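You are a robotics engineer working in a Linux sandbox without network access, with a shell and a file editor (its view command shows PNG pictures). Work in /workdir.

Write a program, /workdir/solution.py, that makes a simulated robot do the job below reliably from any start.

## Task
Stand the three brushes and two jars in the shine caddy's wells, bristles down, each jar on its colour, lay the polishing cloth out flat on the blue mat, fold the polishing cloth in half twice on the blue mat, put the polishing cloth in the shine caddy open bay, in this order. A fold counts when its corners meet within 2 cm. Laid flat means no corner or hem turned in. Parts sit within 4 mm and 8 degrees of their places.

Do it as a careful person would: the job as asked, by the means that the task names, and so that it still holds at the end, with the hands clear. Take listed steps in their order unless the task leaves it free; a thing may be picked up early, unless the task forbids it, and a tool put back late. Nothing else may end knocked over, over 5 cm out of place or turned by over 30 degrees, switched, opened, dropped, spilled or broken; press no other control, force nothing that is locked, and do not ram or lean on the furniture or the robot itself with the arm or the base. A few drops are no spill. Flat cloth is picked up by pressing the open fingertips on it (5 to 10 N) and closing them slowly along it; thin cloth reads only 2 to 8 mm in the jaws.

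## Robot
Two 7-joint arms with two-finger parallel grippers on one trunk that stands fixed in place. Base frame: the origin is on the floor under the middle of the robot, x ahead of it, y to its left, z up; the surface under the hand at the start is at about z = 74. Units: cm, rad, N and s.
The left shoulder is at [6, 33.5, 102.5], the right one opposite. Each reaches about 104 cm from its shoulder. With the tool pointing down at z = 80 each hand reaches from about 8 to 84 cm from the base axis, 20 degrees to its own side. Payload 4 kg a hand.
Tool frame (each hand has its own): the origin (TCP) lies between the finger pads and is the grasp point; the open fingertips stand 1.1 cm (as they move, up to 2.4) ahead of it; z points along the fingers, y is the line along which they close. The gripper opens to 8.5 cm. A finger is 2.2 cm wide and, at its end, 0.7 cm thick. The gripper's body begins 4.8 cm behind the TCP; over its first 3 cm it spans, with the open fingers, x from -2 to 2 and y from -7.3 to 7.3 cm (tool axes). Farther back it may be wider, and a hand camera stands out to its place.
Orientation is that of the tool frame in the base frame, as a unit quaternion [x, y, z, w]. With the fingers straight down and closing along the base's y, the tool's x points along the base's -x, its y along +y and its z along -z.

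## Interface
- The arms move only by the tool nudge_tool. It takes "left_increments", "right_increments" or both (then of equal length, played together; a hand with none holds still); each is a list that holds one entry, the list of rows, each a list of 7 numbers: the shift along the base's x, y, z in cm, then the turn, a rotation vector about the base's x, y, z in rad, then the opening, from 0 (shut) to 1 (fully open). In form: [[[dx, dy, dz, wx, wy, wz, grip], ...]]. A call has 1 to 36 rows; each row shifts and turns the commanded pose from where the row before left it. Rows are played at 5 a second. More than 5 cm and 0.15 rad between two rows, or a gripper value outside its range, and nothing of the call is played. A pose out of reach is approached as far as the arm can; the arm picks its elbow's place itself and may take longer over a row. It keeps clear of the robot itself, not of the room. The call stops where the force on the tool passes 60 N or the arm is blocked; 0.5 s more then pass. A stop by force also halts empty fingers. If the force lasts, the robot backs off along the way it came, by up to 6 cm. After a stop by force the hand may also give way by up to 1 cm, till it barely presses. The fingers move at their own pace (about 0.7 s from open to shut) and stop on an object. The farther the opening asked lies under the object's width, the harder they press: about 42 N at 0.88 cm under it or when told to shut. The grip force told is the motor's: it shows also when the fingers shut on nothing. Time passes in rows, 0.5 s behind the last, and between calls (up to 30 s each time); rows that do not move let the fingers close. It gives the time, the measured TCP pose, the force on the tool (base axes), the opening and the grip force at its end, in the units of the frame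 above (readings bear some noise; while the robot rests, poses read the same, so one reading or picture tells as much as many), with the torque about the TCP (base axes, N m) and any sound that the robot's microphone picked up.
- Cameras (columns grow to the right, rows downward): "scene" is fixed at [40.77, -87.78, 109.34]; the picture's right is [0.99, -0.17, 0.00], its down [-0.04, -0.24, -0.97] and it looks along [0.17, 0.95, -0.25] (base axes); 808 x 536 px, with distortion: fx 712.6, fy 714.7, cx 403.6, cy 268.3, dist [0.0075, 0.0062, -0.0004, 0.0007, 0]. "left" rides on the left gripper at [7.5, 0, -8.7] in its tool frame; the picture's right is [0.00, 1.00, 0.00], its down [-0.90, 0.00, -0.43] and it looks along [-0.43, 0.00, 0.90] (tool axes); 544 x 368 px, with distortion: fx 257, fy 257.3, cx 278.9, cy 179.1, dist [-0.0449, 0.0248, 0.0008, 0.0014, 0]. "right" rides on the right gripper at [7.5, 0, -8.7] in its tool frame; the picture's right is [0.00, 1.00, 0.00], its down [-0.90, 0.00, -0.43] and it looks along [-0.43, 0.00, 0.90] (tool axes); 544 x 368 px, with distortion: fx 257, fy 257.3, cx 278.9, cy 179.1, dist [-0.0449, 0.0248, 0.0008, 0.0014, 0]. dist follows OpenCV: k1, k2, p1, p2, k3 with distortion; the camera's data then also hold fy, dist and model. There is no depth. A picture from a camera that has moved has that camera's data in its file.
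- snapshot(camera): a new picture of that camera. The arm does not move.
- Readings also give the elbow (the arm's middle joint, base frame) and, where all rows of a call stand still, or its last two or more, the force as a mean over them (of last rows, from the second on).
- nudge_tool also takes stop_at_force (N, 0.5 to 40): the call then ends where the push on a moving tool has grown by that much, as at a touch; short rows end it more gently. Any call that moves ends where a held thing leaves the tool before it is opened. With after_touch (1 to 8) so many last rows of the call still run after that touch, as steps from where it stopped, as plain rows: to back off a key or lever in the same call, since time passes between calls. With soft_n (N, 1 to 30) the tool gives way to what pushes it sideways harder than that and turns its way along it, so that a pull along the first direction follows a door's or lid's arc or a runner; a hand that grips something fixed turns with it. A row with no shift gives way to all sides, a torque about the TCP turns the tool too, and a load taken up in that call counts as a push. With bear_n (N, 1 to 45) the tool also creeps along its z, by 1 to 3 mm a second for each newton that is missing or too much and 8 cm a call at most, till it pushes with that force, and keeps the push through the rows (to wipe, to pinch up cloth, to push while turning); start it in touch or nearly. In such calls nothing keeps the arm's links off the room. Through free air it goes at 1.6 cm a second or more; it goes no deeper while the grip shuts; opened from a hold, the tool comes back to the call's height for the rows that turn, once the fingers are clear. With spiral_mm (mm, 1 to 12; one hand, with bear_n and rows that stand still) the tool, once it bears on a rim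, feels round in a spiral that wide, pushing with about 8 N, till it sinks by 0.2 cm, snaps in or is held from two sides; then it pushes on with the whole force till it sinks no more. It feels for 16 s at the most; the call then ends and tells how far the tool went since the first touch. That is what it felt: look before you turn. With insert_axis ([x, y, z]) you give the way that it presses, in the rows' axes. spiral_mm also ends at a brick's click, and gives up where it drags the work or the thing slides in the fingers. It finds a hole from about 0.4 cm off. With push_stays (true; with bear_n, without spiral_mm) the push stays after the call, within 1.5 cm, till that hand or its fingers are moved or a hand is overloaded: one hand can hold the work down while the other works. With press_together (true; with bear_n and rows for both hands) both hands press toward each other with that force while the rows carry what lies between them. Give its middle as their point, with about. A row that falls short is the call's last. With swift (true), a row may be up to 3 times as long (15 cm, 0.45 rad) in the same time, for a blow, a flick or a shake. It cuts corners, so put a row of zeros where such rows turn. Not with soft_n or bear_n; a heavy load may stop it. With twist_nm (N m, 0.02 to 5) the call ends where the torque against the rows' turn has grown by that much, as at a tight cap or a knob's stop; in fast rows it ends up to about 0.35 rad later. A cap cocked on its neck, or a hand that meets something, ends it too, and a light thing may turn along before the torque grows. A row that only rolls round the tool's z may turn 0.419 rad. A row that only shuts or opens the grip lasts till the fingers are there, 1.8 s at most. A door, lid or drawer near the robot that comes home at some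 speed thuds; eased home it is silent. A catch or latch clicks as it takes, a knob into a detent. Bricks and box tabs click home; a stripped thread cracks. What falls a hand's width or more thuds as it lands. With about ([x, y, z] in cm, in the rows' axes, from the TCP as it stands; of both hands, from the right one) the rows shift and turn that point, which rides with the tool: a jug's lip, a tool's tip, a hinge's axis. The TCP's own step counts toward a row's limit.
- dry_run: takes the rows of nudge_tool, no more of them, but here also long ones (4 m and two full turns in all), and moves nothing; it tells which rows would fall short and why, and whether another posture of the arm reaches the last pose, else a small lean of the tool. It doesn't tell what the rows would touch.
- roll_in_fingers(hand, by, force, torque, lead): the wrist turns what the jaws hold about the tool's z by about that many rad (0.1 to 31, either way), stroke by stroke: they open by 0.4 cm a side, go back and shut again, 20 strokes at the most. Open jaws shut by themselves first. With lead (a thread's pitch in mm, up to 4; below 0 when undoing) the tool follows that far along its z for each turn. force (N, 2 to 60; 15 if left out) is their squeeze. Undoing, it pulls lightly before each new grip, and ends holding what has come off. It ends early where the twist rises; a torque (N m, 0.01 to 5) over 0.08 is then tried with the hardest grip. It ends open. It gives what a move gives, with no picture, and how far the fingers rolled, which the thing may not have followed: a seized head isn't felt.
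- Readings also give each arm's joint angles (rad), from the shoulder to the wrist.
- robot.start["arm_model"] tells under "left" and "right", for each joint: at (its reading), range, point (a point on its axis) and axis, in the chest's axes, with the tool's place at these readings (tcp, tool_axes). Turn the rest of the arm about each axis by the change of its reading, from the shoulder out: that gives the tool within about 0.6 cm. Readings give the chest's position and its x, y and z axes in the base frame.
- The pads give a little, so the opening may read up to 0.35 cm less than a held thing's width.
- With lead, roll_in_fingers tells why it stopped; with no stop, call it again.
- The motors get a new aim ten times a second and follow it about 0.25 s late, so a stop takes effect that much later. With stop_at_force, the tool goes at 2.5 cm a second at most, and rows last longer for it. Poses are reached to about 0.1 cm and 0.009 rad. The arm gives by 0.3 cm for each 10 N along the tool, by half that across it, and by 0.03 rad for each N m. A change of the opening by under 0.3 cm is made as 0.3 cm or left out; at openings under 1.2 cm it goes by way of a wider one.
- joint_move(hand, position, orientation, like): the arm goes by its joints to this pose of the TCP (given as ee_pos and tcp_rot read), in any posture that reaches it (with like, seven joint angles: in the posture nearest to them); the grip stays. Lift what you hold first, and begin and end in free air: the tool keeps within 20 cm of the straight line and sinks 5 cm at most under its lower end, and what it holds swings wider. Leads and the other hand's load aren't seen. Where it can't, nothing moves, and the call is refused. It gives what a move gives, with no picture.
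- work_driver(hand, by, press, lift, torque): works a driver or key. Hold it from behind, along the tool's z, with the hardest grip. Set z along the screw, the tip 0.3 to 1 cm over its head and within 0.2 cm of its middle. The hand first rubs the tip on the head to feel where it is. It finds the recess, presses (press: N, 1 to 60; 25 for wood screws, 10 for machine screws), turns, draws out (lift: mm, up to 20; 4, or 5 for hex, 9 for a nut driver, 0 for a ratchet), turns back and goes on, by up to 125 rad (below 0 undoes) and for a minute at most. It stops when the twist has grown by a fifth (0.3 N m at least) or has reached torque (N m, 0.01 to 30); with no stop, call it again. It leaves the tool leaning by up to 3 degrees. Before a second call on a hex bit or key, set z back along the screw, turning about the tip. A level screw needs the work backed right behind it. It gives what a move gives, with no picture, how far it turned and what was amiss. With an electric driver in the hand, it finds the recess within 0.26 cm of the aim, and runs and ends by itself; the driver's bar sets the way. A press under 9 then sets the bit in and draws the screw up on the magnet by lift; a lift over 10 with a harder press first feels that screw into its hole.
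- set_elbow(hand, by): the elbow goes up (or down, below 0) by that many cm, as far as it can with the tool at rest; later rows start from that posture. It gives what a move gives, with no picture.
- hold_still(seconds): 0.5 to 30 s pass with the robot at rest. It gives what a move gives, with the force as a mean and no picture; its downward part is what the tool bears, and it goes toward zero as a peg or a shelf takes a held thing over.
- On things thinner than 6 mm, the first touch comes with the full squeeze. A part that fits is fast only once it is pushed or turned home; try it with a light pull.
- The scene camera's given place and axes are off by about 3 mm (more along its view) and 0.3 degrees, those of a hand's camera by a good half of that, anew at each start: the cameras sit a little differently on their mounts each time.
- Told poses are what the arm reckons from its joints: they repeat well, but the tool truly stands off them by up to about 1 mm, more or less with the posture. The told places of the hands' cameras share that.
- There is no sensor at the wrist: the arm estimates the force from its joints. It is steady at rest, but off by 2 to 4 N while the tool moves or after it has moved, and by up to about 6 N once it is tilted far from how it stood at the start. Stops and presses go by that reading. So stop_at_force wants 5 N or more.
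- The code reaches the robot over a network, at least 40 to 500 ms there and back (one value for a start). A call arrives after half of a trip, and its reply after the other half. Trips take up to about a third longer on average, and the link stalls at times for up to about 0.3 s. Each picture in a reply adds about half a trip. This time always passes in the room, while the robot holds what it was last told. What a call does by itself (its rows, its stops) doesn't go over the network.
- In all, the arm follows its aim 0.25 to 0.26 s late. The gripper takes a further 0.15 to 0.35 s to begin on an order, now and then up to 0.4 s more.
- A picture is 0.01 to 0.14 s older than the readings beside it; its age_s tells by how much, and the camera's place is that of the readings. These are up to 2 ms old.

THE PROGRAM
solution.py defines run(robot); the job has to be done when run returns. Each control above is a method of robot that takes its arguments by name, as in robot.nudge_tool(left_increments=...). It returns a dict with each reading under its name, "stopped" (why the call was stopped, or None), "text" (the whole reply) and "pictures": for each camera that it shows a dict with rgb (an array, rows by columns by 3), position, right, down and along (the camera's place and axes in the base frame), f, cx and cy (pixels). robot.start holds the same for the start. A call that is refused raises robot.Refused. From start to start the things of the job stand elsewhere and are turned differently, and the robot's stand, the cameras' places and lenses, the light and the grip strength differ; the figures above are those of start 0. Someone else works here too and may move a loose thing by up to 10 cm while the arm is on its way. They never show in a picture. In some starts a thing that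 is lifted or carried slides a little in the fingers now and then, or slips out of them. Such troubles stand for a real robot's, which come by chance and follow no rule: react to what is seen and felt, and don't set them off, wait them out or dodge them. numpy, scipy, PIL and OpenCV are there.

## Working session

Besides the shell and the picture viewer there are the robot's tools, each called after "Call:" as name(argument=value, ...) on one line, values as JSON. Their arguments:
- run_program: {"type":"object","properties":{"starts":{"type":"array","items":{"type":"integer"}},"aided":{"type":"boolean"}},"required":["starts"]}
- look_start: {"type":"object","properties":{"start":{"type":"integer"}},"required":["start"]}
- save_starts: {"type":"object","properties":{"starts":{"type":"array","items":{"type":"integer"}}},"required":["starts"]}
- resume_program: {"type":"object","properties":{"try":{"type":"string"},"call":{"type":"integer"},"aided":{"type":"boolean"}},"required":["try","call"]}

Start 0 reads:
time_s: 0.0
left_ee_pos: [51.3, 17.91, 100.67]
left_tcp_rot: [0.0, 1.0, 0.0, 0.0]
left_ft_force: [0.0, 0.0, 0.0]
left_moment: [0.0, 0.0, 0.0]
left_finger_gap: 8.53
left_finger_force: 0.2
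left_joint angles: [-0.054, 0.504, -0.602, 1.414, 0.286, 1.312, 2.578]
left_elbow: [25.9, 34.7, 139.51]
right_ee_pos: [51.97, -28.8, 102.08]
right_tcp_rot: [-0.001, 1.0, -0.001, 0.0]
right_ft_force: [0.0, 0.0, 0.0]
right_moment: [0.0, 0.0, 0.0]
right_finger_gap: 8.53
right_finger_force: 0.1
right_joint angles: [-0.524, 0.595, -1.059, 1.431, 0.518, 1.414, 2.602]
right_elbow: [25.59, -45.32, 137.59]
chest position: [-0.01, -0.02, 102.46]
chest axes: [[1.0, 0.0, 0.0], [0.0, 1.0, 0.0], [0.0, 0.0, 1.0]]
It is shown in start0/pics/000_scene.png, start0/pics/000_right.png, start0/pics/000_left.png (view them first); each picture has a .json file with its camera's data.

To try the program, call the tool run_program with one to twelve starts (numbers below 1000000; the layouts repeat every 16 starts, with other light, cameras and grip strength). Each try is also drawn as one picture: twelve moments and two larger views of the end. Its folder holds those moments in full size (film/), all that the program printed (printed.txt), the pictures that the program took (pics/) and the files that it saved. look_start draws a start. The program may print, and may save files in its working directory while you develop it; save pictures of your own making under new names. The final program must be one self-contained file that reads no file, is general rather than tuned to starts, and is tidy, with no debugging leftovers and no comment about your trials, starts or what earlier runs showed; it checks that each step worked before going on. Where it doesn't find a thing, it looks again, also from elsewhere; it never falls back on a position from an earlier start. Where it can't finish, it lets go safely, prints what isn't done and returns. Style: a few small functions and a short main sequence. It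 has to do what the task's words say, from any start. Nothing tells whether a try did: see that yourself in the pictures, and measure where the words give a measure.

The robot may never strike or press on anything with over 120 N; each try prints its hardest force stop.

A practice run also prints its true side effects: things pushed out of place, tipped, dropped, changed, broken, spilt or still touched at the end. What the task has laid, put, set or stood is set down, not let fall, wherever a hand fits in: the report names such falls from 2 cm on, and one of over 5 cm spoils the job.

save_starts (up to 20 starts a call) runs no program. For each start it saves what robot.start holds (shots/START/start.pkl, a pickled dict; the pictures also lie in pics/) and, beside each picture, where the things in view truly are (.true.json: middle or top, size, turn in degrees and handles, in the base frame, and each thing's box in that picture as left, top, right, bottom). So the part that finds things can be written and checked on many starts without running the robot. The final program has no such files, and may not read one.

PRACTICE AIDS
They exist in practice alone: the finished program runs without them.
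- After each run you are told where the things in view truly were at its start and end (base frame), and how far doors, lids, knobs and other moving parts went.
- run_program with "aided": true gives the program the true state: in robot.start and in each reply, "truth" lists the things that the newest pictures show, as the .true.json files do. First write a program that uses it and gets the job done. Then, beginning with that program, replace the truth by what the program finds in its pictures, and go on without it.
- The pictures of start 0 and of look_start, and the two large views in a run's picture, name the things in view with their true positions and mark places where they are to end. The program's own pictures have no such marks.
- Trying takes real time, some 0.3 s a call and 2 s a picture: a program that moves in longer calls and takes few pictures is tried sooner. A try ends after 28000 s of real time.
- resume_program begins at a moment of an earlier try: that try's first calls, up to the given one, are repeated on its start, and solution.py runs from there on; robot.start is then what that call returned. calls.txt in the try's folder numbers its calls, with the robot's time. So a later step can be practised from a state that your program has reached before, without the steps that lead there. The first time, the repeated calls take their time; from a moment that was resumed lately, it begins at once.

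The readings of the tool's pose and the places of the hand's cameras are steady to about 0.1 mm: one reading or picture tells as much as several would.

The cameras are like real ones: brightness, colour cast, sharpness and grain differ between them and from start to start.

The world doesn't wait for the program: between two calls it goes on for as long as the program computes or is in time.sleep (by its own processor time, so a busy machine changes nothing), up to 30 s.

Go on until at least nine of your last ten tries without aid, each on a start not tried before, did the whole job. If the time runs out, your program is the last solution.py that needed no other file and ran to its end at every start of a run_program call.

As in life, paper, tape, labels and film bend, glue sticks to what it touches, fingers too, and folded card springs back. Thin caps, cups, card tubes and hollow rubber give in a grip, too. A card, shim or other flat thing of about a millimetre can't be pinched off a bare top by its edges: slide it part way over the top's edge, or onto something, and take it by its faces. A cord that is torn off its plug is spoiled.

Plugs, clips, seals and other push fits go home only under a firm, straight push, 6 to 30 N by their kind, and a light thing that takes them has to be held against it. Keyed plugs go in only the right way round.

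```bash
cd /workdir; ls -laR . | head -50; cat start0/pics/*.json; nproc; free -g; python3 -V
```

```text
.:
total 16
drwxr-xr-x  4 agent agent 4096 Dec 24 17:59 .
drwxr-xr-x 22 root  root  4096 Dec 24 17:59 ..
drwxr-xr-x  2 agent agent 4096 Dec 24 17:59 pics
drwxr-xr-x  3 agent agent 4096 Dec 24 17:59 start0

./pics:
total 8
drwxr-xr-x 2 agent agent 4096 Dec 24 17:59 .
drwxr-xr-x 4 agent agent 4096 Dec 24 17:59 ..

./start0:
total 12
drwxr-xr-x 3 agent agent 4096 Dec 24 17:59 .
drwxr-xr-x 4 agent agent 4096 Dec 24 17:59 ..
drwxr-xr-x 2 agent agent 4096 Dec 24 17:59 pics

./start0/pics:
total 1096
drwxr-xr-x 2 agent agent   4096 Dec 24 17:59 .
drwxr-xr-x 3 agent agent   4096 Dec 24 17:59 ..
-rw-r--r-- 1 agent agent    272 Jan  1  1970 000_left.json
-rw-r--r-- 1 agent agent 260557 Jan  1  1970 000_left.png
-rw-r--r-- 1 agent agent    273 Jan  1  1970 000_right.json
-rw-r--r-- 1 agent agent 326476 Jan  1  1970 000_right.png
-rw-r--r-- 1 agent agent    275 Jan  1  1970 000_scene.json
-rw-r--r-- 1 agent agent 509549 Jan  1  1970 000_scene.png
{"position": [43.77, 17.97, 109.42], "right": [0.0007, 1.0, 0.0002], "down": [0.9032, -0.0007, 0.4292], "along": [0.4292, -0.0001, -0.9032], "f": 257.0, "cx": 278.9, "cy": 179.1, "fy": 257.3, "dist": [-0.0449, 0.0248, 0.0008, 0.0014, 0], "model": "radial", "age_s": 0.029}{"position": [44.43, -28.97, 110.83], "right": [-0.0016, 1.0, -0.001], "down": [0.9027, 0.0019, 0.4302], "along": [0.4302, -0.0003, -0.9028], "f": 257.0, "cx": 278.9, "cy": 179.1, "fy": 257.3, "dist": [-0.0449, 0.0248, 0.0008, 0.0014, 0], "model": "radial", "age_s": 0.027}{"position": [40.77, -87.78, 109.34], "right": [0.9853, -0.1709, 0.0], "down": [-0.0424, -0.2446, -0.9687], "along": [0.1655, 0.9544, -0.2483], "f": 712.6, "cx": 403.6, "cy": 268.3, "fy": 714.7, "dist":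 [0.0075, 0.0062, -0.0004, 0.0007, 0], "model": "radial", "age_s": 0.013}2
               total        used        free      shared  buff/cache   available
Mem:               3           0           3           0           0           3
Swap:              0           0           0
Python 3.13.15
```

View /workdir/start0/pics/000_scene.png

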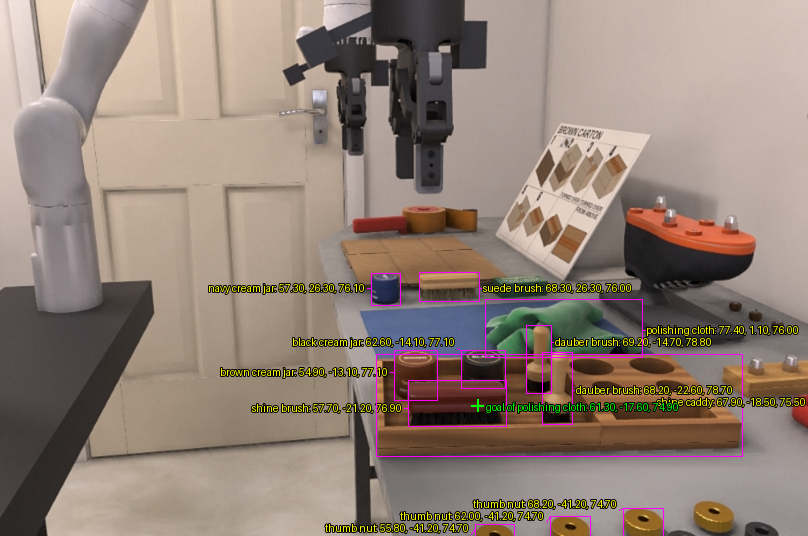

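View /workdir/start0/pics/000_right.png

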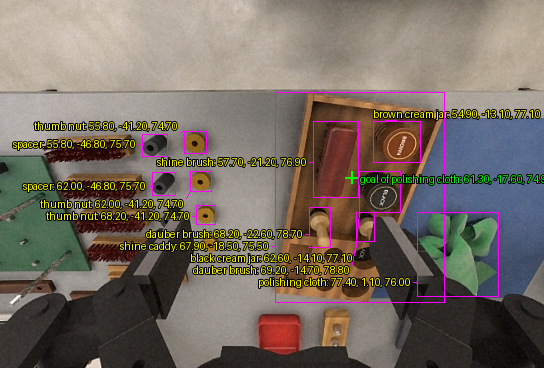

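View /workdir/start0/pics/000_left.png

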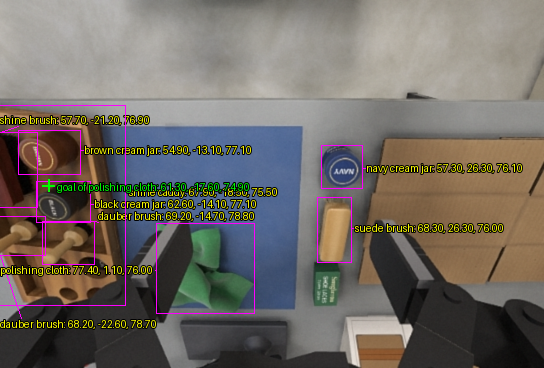

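Call:
save_starts(starts=[0,1,2,3,4,5,6,7,8,9,10,11,12,13,14,15])

```text
shots/0: start.pkl, pics/000_scene.true.json, pics/000_right.true.json, pics/000_left.true.json
shots/1: start.pkl, pics/000_scene.true.json, pics/000_right.true.json, pics/000_left.true.json
shots/2: start.pkl, pics/000_scene.true.json, pics/000_right.true.json, pics/000_left.true.json
shots/3: start.pkl, pics/000_scene.true.json, pics/000_right.true.json, pics/000_left.true.json
shots/4: start.pkl, pics/000_scene.true.json, pics/000_right.true.json, pics/000_left.true.json
shots/5: start.pkl, pics/000_scene.true.json, pics/000_right.true.json, pics/000_left.true.json
shots/6: start.pkl, pics/000_scene.true.json, pics/000_right.true.json, pics/000_left.true.json
shots/7: start.pkl, pics/000_scene.true.json, pics/000_right.true.json, pics/000_left.true.json
shots/8: start.pkl, pics/000_scene.true.json, pics/000_right.true.json, pics/000_left.true.json
shots/9: start.pkl, pics/000_scene.true.json, pics/000_right.true.json, pics/000_left.true.json
shots/10: start.pkl, pics/000_scene.true.json, pics/000_right.true.json, pics/000_left.true.json
shots/11: start.pkl, pics/000_scene.true.json, pics/000_right.true.json, pics/000_left.true.json
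shots/12: start.pkl, pics/000_scene.true.json, pics/000_right.true.json, pics/000_left.true.json
shots/13: start.pkl, pics/000_scene.true.json, pics/000_right.true.json, pics/000_left.true.json
shots/14: start.pkl, pics/000_scene.true.json, pics/000_right.true.json, pics/000_left.true.json
shots/15: start.pkl, pics/000_scene.true.json, pics/000_right.true.json, pics/000_left.true.json
```

```bash
cd /workdir; ls -R shots/0; cat shots/0/pics/000_right.true.json; echo; cat shots/0/pics/000_scene.true.json; echo; python3 -c "
import pickle
d=pickle.load(open('shots/0/start.pkl','rb'))
for k,v in d.items():
    if k=='pictures':
        for c,p in v.items(): print(c,{a:(b.shape if a=='rgb' else b) for a,b in p.items()})
    else: print(k,repr(v))
"; pip list 2>/dev/null
```

```text
shots/0:
pics
start.pkl

shots/0/pics:
000_left.json
000_left.png
000_left.true.json
000_right.json
000_right.png
000_right.true.json
000_scene.json
000_scene.png
000_scene.true.json
{"time_s": 0.0, "things": [{"name": "black cream jar", "centre": [62.6, -14.1, 77.1], "size": [4.8, 4.8, 4.2], "yaw": -7.0, "tilt": 1, "foot_top_z": [74.9, 79.2], "box": [359, 171, 400, 212]}, {"name": "brown cream jar", "centre": [54.9, -13.1, 77.1], "size": [4.8, 4.8, 4.2], "yaw": -7.0, "tilt": 1, "foot_top_z": [74.9, 79.2], "box": [373, 121, 420, 162]}, {"name": "dauber brush", "centre": [69.2, -14.7, 78.8], "size": [3.0, 3.0, 7.8], "yaw": -98.0, "tilt": 1, "foot_top_z": [74.9, 82.7], "box": [356, 212, 374, 241]}, {"name": "dauber brush", "centre": [68.2, -22.6, 78.7], "size": [3.0, 3.0, 7.8], "yaw": -98.0, "tilt": 1, "foot_top_z": [74.9, 82.6], "box": [309, 207, 330, 247]}, {"name": "shine brush", "centre": [57.7, -21.2, 76.9], "size": [10.0, 3.6, 4.0], "yaw": -7.0, "tilt": 1, "foot_top_z": [74.9, 78.9], "box":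 [313, 121, 358, 197]}, {"name": "polishing cloth", "centre": [77.4, 1.1, 76.0], "corners": [[68.4, -2.6, 74.2], [86.9, -5.3, 74.9], [86.4, 10.6, 74.4], [69.3, 7.5, 74.2]], "top_z": 80.0, "own_corners": [[69.3, 7.5, 74.2], [68.4, -2.6, 74.2], [84.4, -0.2, 74.3], [81.9, 13.2, 74.5]], "lies_open": 0.34, "box": [417, 212, 498, 296]}, {"name": "blue mat", "top": [70.8, 3.0, 74.1], "size": [36.0, 37.0], "yaw": -90.0}, {"name": "shine caddy open bay", "top": [61.3, -17.6, 74.9], "size": [21.3, 16.8], "yaw": -7.0}, {"name": "navy cream jar", "centre": [57.3, 26.3, 76.1], "size": [4.8, 4.8, 4.2], "yaw": -90.0, "tilt": 0, "foot_top_z": [74.0, 78.2]}, {"name": "thumb nut", "centre": [55.8, -41.2, 74.7], "size": [3.0, 3.0, 1.4], "yaw": -90.0, "tilt": 0, "foot_top_z": [74.0, 75.4], "box": [184, 131, 206, 153]}, {"name": "suede brush", "centre": [68.3, 26.3, 76.0], "size": [10.0, 3.6, 4.0], "yaw": -2.0, "tilt": 0, "foot_top_z": [74.0, 78.0]}, {"name": "thumb nut", "centre": [62.0, -41.2, 74.7], "size": [3.0, 3.0, 1.4], "yaw": -90.0, "tilt": 0, "foot_top_z": [74.0, 75.4], "box": [190, 171, 211, 191]}, {"name": "spacer", "centre": [55.8, -46.8, 75.7], "size": [2.2, 2.2, 3.4], "yaw": -90.0, "tilt": 0, "foot_top_z": [74.0, 77.4], "box": [142, 134, 167, 156]}, {"name": "spacer", "centre": [62.0, -46.8, 75.7], "size": [2.2, 2.2, 3.4], "yaw": -90.0, "tilt": 0, "foot_top_z": [74.0, 77.4], "box": [152, 172, 175, 195]}, {"name": "thumb nut", "centre": [68.2, -41.2, 74.7], "size": [3.0, 3.0, 1.4], "yaw": -90.0, "tilt": 0, "foot_top_z": [74.0, 75.4], "box": [196, 205, 215, 224]}, {"name": "shine caddy", "centre": [67.9, -18.5, 75.5], "size": [36.0, 18.2, 2.8], "yaw": -7.0, "tilt": 1, "foot_top_z": [74.0, 77.0], "box": [275, 92, 444, 302]}]}
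{"time_s": 0.0, "things": [{"name": "black cream jar", "centre": [62.6, -14.1, 77.1], "size": [4.8, 4.8, 4.2], "yaw": -7.0, "tilt": 1, "foot_top_z": [74.9, 79.2], "box": [461, 350, 505, 388]}, {"name": "brown cream jar", "centre": [54.9, -13.1, 77.1], "size": [4.8, 4.8, 4.2], "yaw": -7.0, "tilt": 1, "foot_top_z": [74.9, 79.2], "box": [394, 350, 437, 400]}, {"name": "dauber brush", "centre": [69.2, -14.7, 78.8], "size": [3.0, 3.0, 7.8], "yaw": -98.0, "tilt": 1, "foot_top_z": [74.9, 82.7], "box": [526, 325, 551, 393]}, {"name": "dauber brush", "centre": [68.2, -22.6, 78.7], "size": [3.0, 3.0, 7.8], "yaw": -98.0, "tilt": 1, "foot_top_z": [74.9, 82.6], "box": [542, 352, 572, 424]}, {"name": "shine brush", "centre": [57.7, -21.2, 76.9], "size": [10.0, 3.6, 4.0], "yaw": -7.0, "tilt": 1, "foot_top_z": [74.9, 78.9], "box": [408, 380, 506, 426]}, {"name": "polishing cloth", "centre": [77.4, 1.1, 76.0], "corners": [[68.4, -2.6, 74.2], [86.9, -5.3, 74.9], [86.4, 10.6, 74.4], [69.3, 7.5, 74.2]], "top_z": 80.0, "own_corners": [[69.3, 7.5, 74.2], [68.4, -2.6, 74.2], [84.4, -0.2, 74.3], [81.9, 13.2, 74.5]], "lies_open": 0.34, "box": [485, 299, 642, 357]}, {"name": "blue mat", "top": [70.8, 3.0, 74.1], "size": [36.0, 37.0], "yaw": -90.0}, {"name": "shine caddy open bay", "top": [61.3, -17.6, 74.9], "size": [21.3, 16.8], "yaw": -7.0}, {"name": "navy cream jar", "centre": [57.3, 26.3, 76.1], "size": [4.8, 4.8, 4.2], "yaw": -90.0, "tilt": 0, "foot_top_z": [74.0, 78.2], "box": [371, 273, 400, 305]}, {"name": "thumb nut", "centre": [55.8, -41.2, 74.7], "size": [3.0, 3.0, 1.4], "yaw": -90.0, "tilt": 0, "foot_top_z": [74.0, 75.4], "box": [475, 524, 514, 539]}, {"name": "suede brush", "centre": [68.3, 26.3, 76.0], "size": [10.0, 3.6, 4.0], "yaw": -2.0, "tilt": 0, "foot_top_z": [74.0, 78.0], "box":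 [419, 272, 479, 301]}, {"name": "thumb nut", "centre": [62.0, -41.2, 74.7], "size": [3.0, 3.0, 1.4], "yaw": -90.0, "tilt": 0, "foot_top_z": [74.0, 75.4], "box": [550, 516, 590, 539]}, {"name": "spacer", "centre": [55.8, -46.8, 75.7], "size": [2.2, 2.2, 3.4], "yaw": -90.0, "tilt": 0, "foot_top_z": [74.0, 77.4]}, {"name": "spacer", "centre": [62.0, -46.8, 75.7], "size": [2.2, 2.2, 3.4], "yaw": -90.0, "tilt": 0, "foot_top_z": [74.0, 77.4]}, {"name": "thumb nut", "centre": [68.2, -41.2, 74.7], "size": [3.0, 3.0, 1.4], "yaw": -90.0, "tilt": 0, "foot_top_z": [74.0, 75.4], "box": [623, 508, 663, 540]}, {"name": "shine caddy", "centre": [67.9, -18.5, 75.5], "size": [36.0, 18.2, 2.8], "yaw": -7.0, "tilt": 1, "foot_top_z": [74.0, 77.0], "box": [376, 354, 742, 456]}]}
stopped None
text 'time_s: 0.0\nleft_ee_pos: [51.3, 17.91, 100.67]\nleft_tcp_rot: [0.0, 1.0, 0.0, 0.0]\nleft_ft_force: [0.0, 0.0, 0.0]\nleft_moment: [0.0, 0.0, 0.0]\nleft_finger_gap: 8.53\nleft_finger_force: 0.2\nleft_joint angles: [-0.054, 0.504, -0.602, 1.414, 0.286, 1.312, 2.578]\nleft_elbow: [25.9, 34.7, 139.51]\nright_ee_pos: [51.97, -28.8, 102.08]\nright_tcp_rot: [-0.001, 1.0, -0.001, 0.0]\nright_ft_force: [0.0, 0.0, 0.0]\nright_moment: [0.0, 0.0, 0.0]\nright_finger_gap: 8.53\nright_finger_force: 0.1\nright_joint angles: [-0.524, 0.595, -1.059, 1.431, 0.518, 1.414, 2.602]\nright_elbow: [25.59, -45.32, 137.59]\nchest position: [-0.01, -0.02, 102.46]\nchest axes: [[1.0, 0.0, 0.0], [0.0, 1.0, 0.0], [0.0, 0.0, 1.0]]'
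time_s 0.0
left_ee_pos [51.3, 17.91, 100.67]
left_tcp_rot [0.0, 1.0, 0.0, 0.0]
left_ft_force [0.0, 0.0, 0.0]
left_moment [0.0, 0.0, 0.0]
left_finger_gap 8.53
left_finger_force 0.2
left_joint angles [-0.054, 0.504, -0.602, 1.414, 0.286, 1.312, 2.578]
left_elbow [25.9, 34.7, 139.51]
right_ee_pos [51.97, -28.8, 102.08]
right_tcp_rot [-0.001, 1.0, -0.001, 0.0]
right_ft_force [0.0, 0.0, 0.0]
right_moment [0.0, 0.0, 0.0]
right_finger_gap 8.53
right_finger_force 0.1
right_joint angles [-0.524, 0.595, -1.059, 1.431, 0.518, 1.414, 2.602]
right_elbow [25.59, -45.32, 137.59]
chest position [-0.01, -0.02, 102.46]
chest axes [[1.0, 0.0, 0.0], [0.0, 1.0, 0.0], [0.0, 0.0, 1.0]]
scene {'position': array([ 40.77, -87.78, 109.34]), 'right': array([ 0.9853, -0.1709,  0.    ]), 'down': array([-0.0424, -0.2446, -0.9687]), 'along': array([ 0.1655,  0.9544, -0.2483]), 'f': 712.6, 'cx': 403.6, 'cy': 268.3, 'fy': 714.7, 'dist': array([ 0.0075,  0.0062, -0.0004,  0.0007,  0.    ]), 'model': 'radial', 'age_s': 0.013, 'rgb': (536, 808, 3)}
right {'position': array([ 44.43, -28.97, 110.83]), 'right': array([-0.0016,  1.    , -0.001 ]), 'down': array([0.9027, 0.0019, 0.4302]), 'along': array([ 4.302e-01, -3.000e-04, -9.028e-01]), 'f': 257.0, 'cx': 278.9, 'cy': 179.1, 'fy': 257.3, 'dist': array([-0.0449,  0.0248,  0.0008,  0.0014,  0.    ]), 'model': 'radial', 'age_s': 0.027, 'rgb': (368, 544, 3)}
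left {'position': array([ 43.77,  17.97, 109.42]), 'right': array([7.e-04, 1.e+00, 2.e-04]), 'down': array([ 9.032e-01, -7.000e-04,  4.292e-01]), 'along': array([ 4.292e-01, -1.000e-04, -9.032e-01]), 'f': 257.0, 'cx': 278.9, 'cy': 179.1, 'fy': 257.3, 'dist': array([-0.0449,  0.0248,  0.0008,  0.0014,  0.    ]), 'model': 'radial', 'age_s': 0.029, 'rgb': (368, 544, 3)}
arm_model {'left': {'at': [-0.05341, 0.50388, -0.60266, 1.41354, 0.28676, 1.31249, 2.57733], 'range': [[-3.05433, 3.05433], [-2.19911, 2.19911], [-3.05433, 3.05433], [0.03491, 2.53073], [-3.05433, 3.05433], [-2.04204, 2.04204], [-3.05433, 3.05433]], 'point': [[6.0, 33.0, -12.84], [5.97, 33.54, 0.0], [16.08, 34.72, 18.42], [25.94, 34.72, 37.02], [42.68, 23.4, 31.86], [51.32, 17.91, 29.15], [51.3, 17.9, 12.41]], 'axis': [[0.0, 0.0, -1.0], [-0.0534, 0.9986, 0.0], [0.4822, 0.0258, 0.8757], [0.4516, 0.8492, -0.2737], [0.8169, -0.5169, -0.2558], [0.5347, 0.8451, -0.0003], [-0.0005, 0.0, -1.0]], 'slides': [False, False, False, False, False, False, False], 'tcp': [51.3, 17.9, -1.8], 'tool_axes': [[-1.0, -0.0002, 0.0005], [-0.0002, 1.0, 0.0], [-0.0005, 0.0, -1.0]]}, 'right': {'at': [-0.52342, 0.59446, -1.05924, 1.43204, 0.51889, 1.41337, 2.60298], 'range': [[-3.05433, 3.05433], [-2.19911, 2.19911], [-3.05433, 3.05433], [0.03491, 2.53073], [-3.05433, 3.05433], [-2.04204, 2.04204], [-3.05433, 3.05433]], 'point': [[6.0, -33.0, -12.84], [5.73, -33.47, 0.0], [15.62, -39.91, 17.43], [25.58, -45.3, 35.17], [42.98, -34.2, 32.21], [51.94, -28.79, 30.55], [51.95, -28.8, 13.8]], 'axis': [[0.0, 0.0, 1.0], [0.4999, 0.8661, 0.0], [-0.4851, 0.2799, -0.8285], [-0.381, 0.785, 0.4884], [-0.8466, -0.5085, 0.1569], [-0.5151, 0.8571, -0.0017], [-0.0008, 0.0015, 1.0]], 'slides': [False, False, False, False, False, False, False], 'tcp': [51.96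, -28.82, -0.4], 'tool_axes': [[-1.0, -0.0025, -0.0008], [-0.0025, 1.0, -0.0015], [0.0008, -0.0015, -1.0]]}}
```

```bash
cd /workdir; cat > mont.py <<'E'
import sys,cv2,numpy as np
def mont(files,cols,out,scale=1.0,labels=None):
    ims=[cv2.imread(f) if isinstance(f,str) else f for f in files]
    ims=[cv2.resize(i,None,fx=scale,fy=scale,interpolation=cv2.INTER_AREA if scale<1 else cv2.INTER_CUBIC) for i in ims]
    h=max(i.shape[0] for i in ims);w=max(i.shape[1] for i in ims)
    rows=(len(ims)+cols-1)//cols
    M=np.zeros((rows*h,cols*w,3),np.uint8)
    for k,i in enumerate(ims):
        r,c=divmod(k,cols);M[r*h:r*h+i.shape[0],c*w:c*w+i.shape[1]]=i
        if labels: cv2.putText(M,str(labels[k]),(c*w+4,r*h+16),0,0.55,(0,255,255),2)
    cv2.imwrite(out,M)
E
mkdir -p v; python3 -c "
from mont import *
for cam in ['right','left']:
    mont([f'shots/{i}/pics/000_{cam}.png' for i in range(16)],4,f'v/{cam}.png',0.9,list(range(16)))
mont([f'shots/{i}/pics/000_scene.png' for i in range(16)],4,f'v/scene.png',0.6,list(range(16)))
"
python3 - <<'E'
import json,pickle
for i in range(16):
    T={}
    for c in ['scene','left','right']:
        for t in json.load(open(f'/workdir/shots/{i}/pics/000_{c}.true.json'))['things']:
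            T[(t['name'],tuple(t.get('centre',t.get('top'))))]=t
    d=pickle.load(open(f'/workdir/shots/{i}/start.pkl','rb'))
    print('---',i,d['left_ee_pos'],d['right_ee_pos'],d['pictures']['scene']['position'])
    for (n,c),t in sorted(T.items()):
        if n in('thumb nut','spacer'):continue
        if 'cloth' in n: print('  ',n,c,t['own_corners'],t['lies_open'],t['top_z'])
        else: print('  ',n,c,t['size'],t['yaw'],t.get('tilt',''))
E
```

```text
--- 0 [51.3, 17.91, 100.67] [51.97, -28.8, 102.08] [ 40.77 -87.78 109.34]
   black cream jar (62.6, -14.1, 77.1) [4.8, 4.8, 4.2] -7.0 1
   blue mat (70.8, 3.0, 74.1) [36.0, 37.0] -90.0 
   brown cream jar (54.9, -13.1, 77.1) [4.8, 4.8, 4.2] -7.0 1
   dauber brush (68.2, -22.6, 78.7) [3.0, 3.0, 7.8] -98.0 1
   dauber brush (69.2, -14.7, 78.8) [3.0, 3.0, 7.8] -98.0 1
   navy cream jar (57.3, 26.3, 76.1) [4.8, 4.8, 4.2] -90.0 0
   polishing cloth (77.4, 1.1, 76.0) [[69.3, 7.5, 74.2], [68.4, -2.6, 74.2], [84.4, -0.2, 74.3], [81.9, 13.2, 74.5]] 0.34 80.0
   shine brush (57.7, -21.2, 76.9) [10.0, 3.6, 4.0] -7.0 1
   shine caddy (67.9, -18.5, 75.5) [36.0, 18.2, 2.8] -7.0 1
   shine caddy open bay (61.3, -17.6, 74.9) [21.3, 16.8] -7.0 
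   suede brush (68.3, 26.3, 76.0) [10.0, 3.6, 4.0] -2.0 0
--- 1 [51.36, 17.83, 104.01] [48.55, -24.45, 104.27] [  9.63  65.06 111.7 ]
   black cream jar (61.8, -17.3, 77.0) [4.8, 4.8, 4.2] 4.0 1
   blue mat (70.8, 3.0, 74.1) [36.0, 37.0] -90.0 Traceback (most recent call last):
  File "<stdin>", line 12, in <module>
KeyError: 'size'
```

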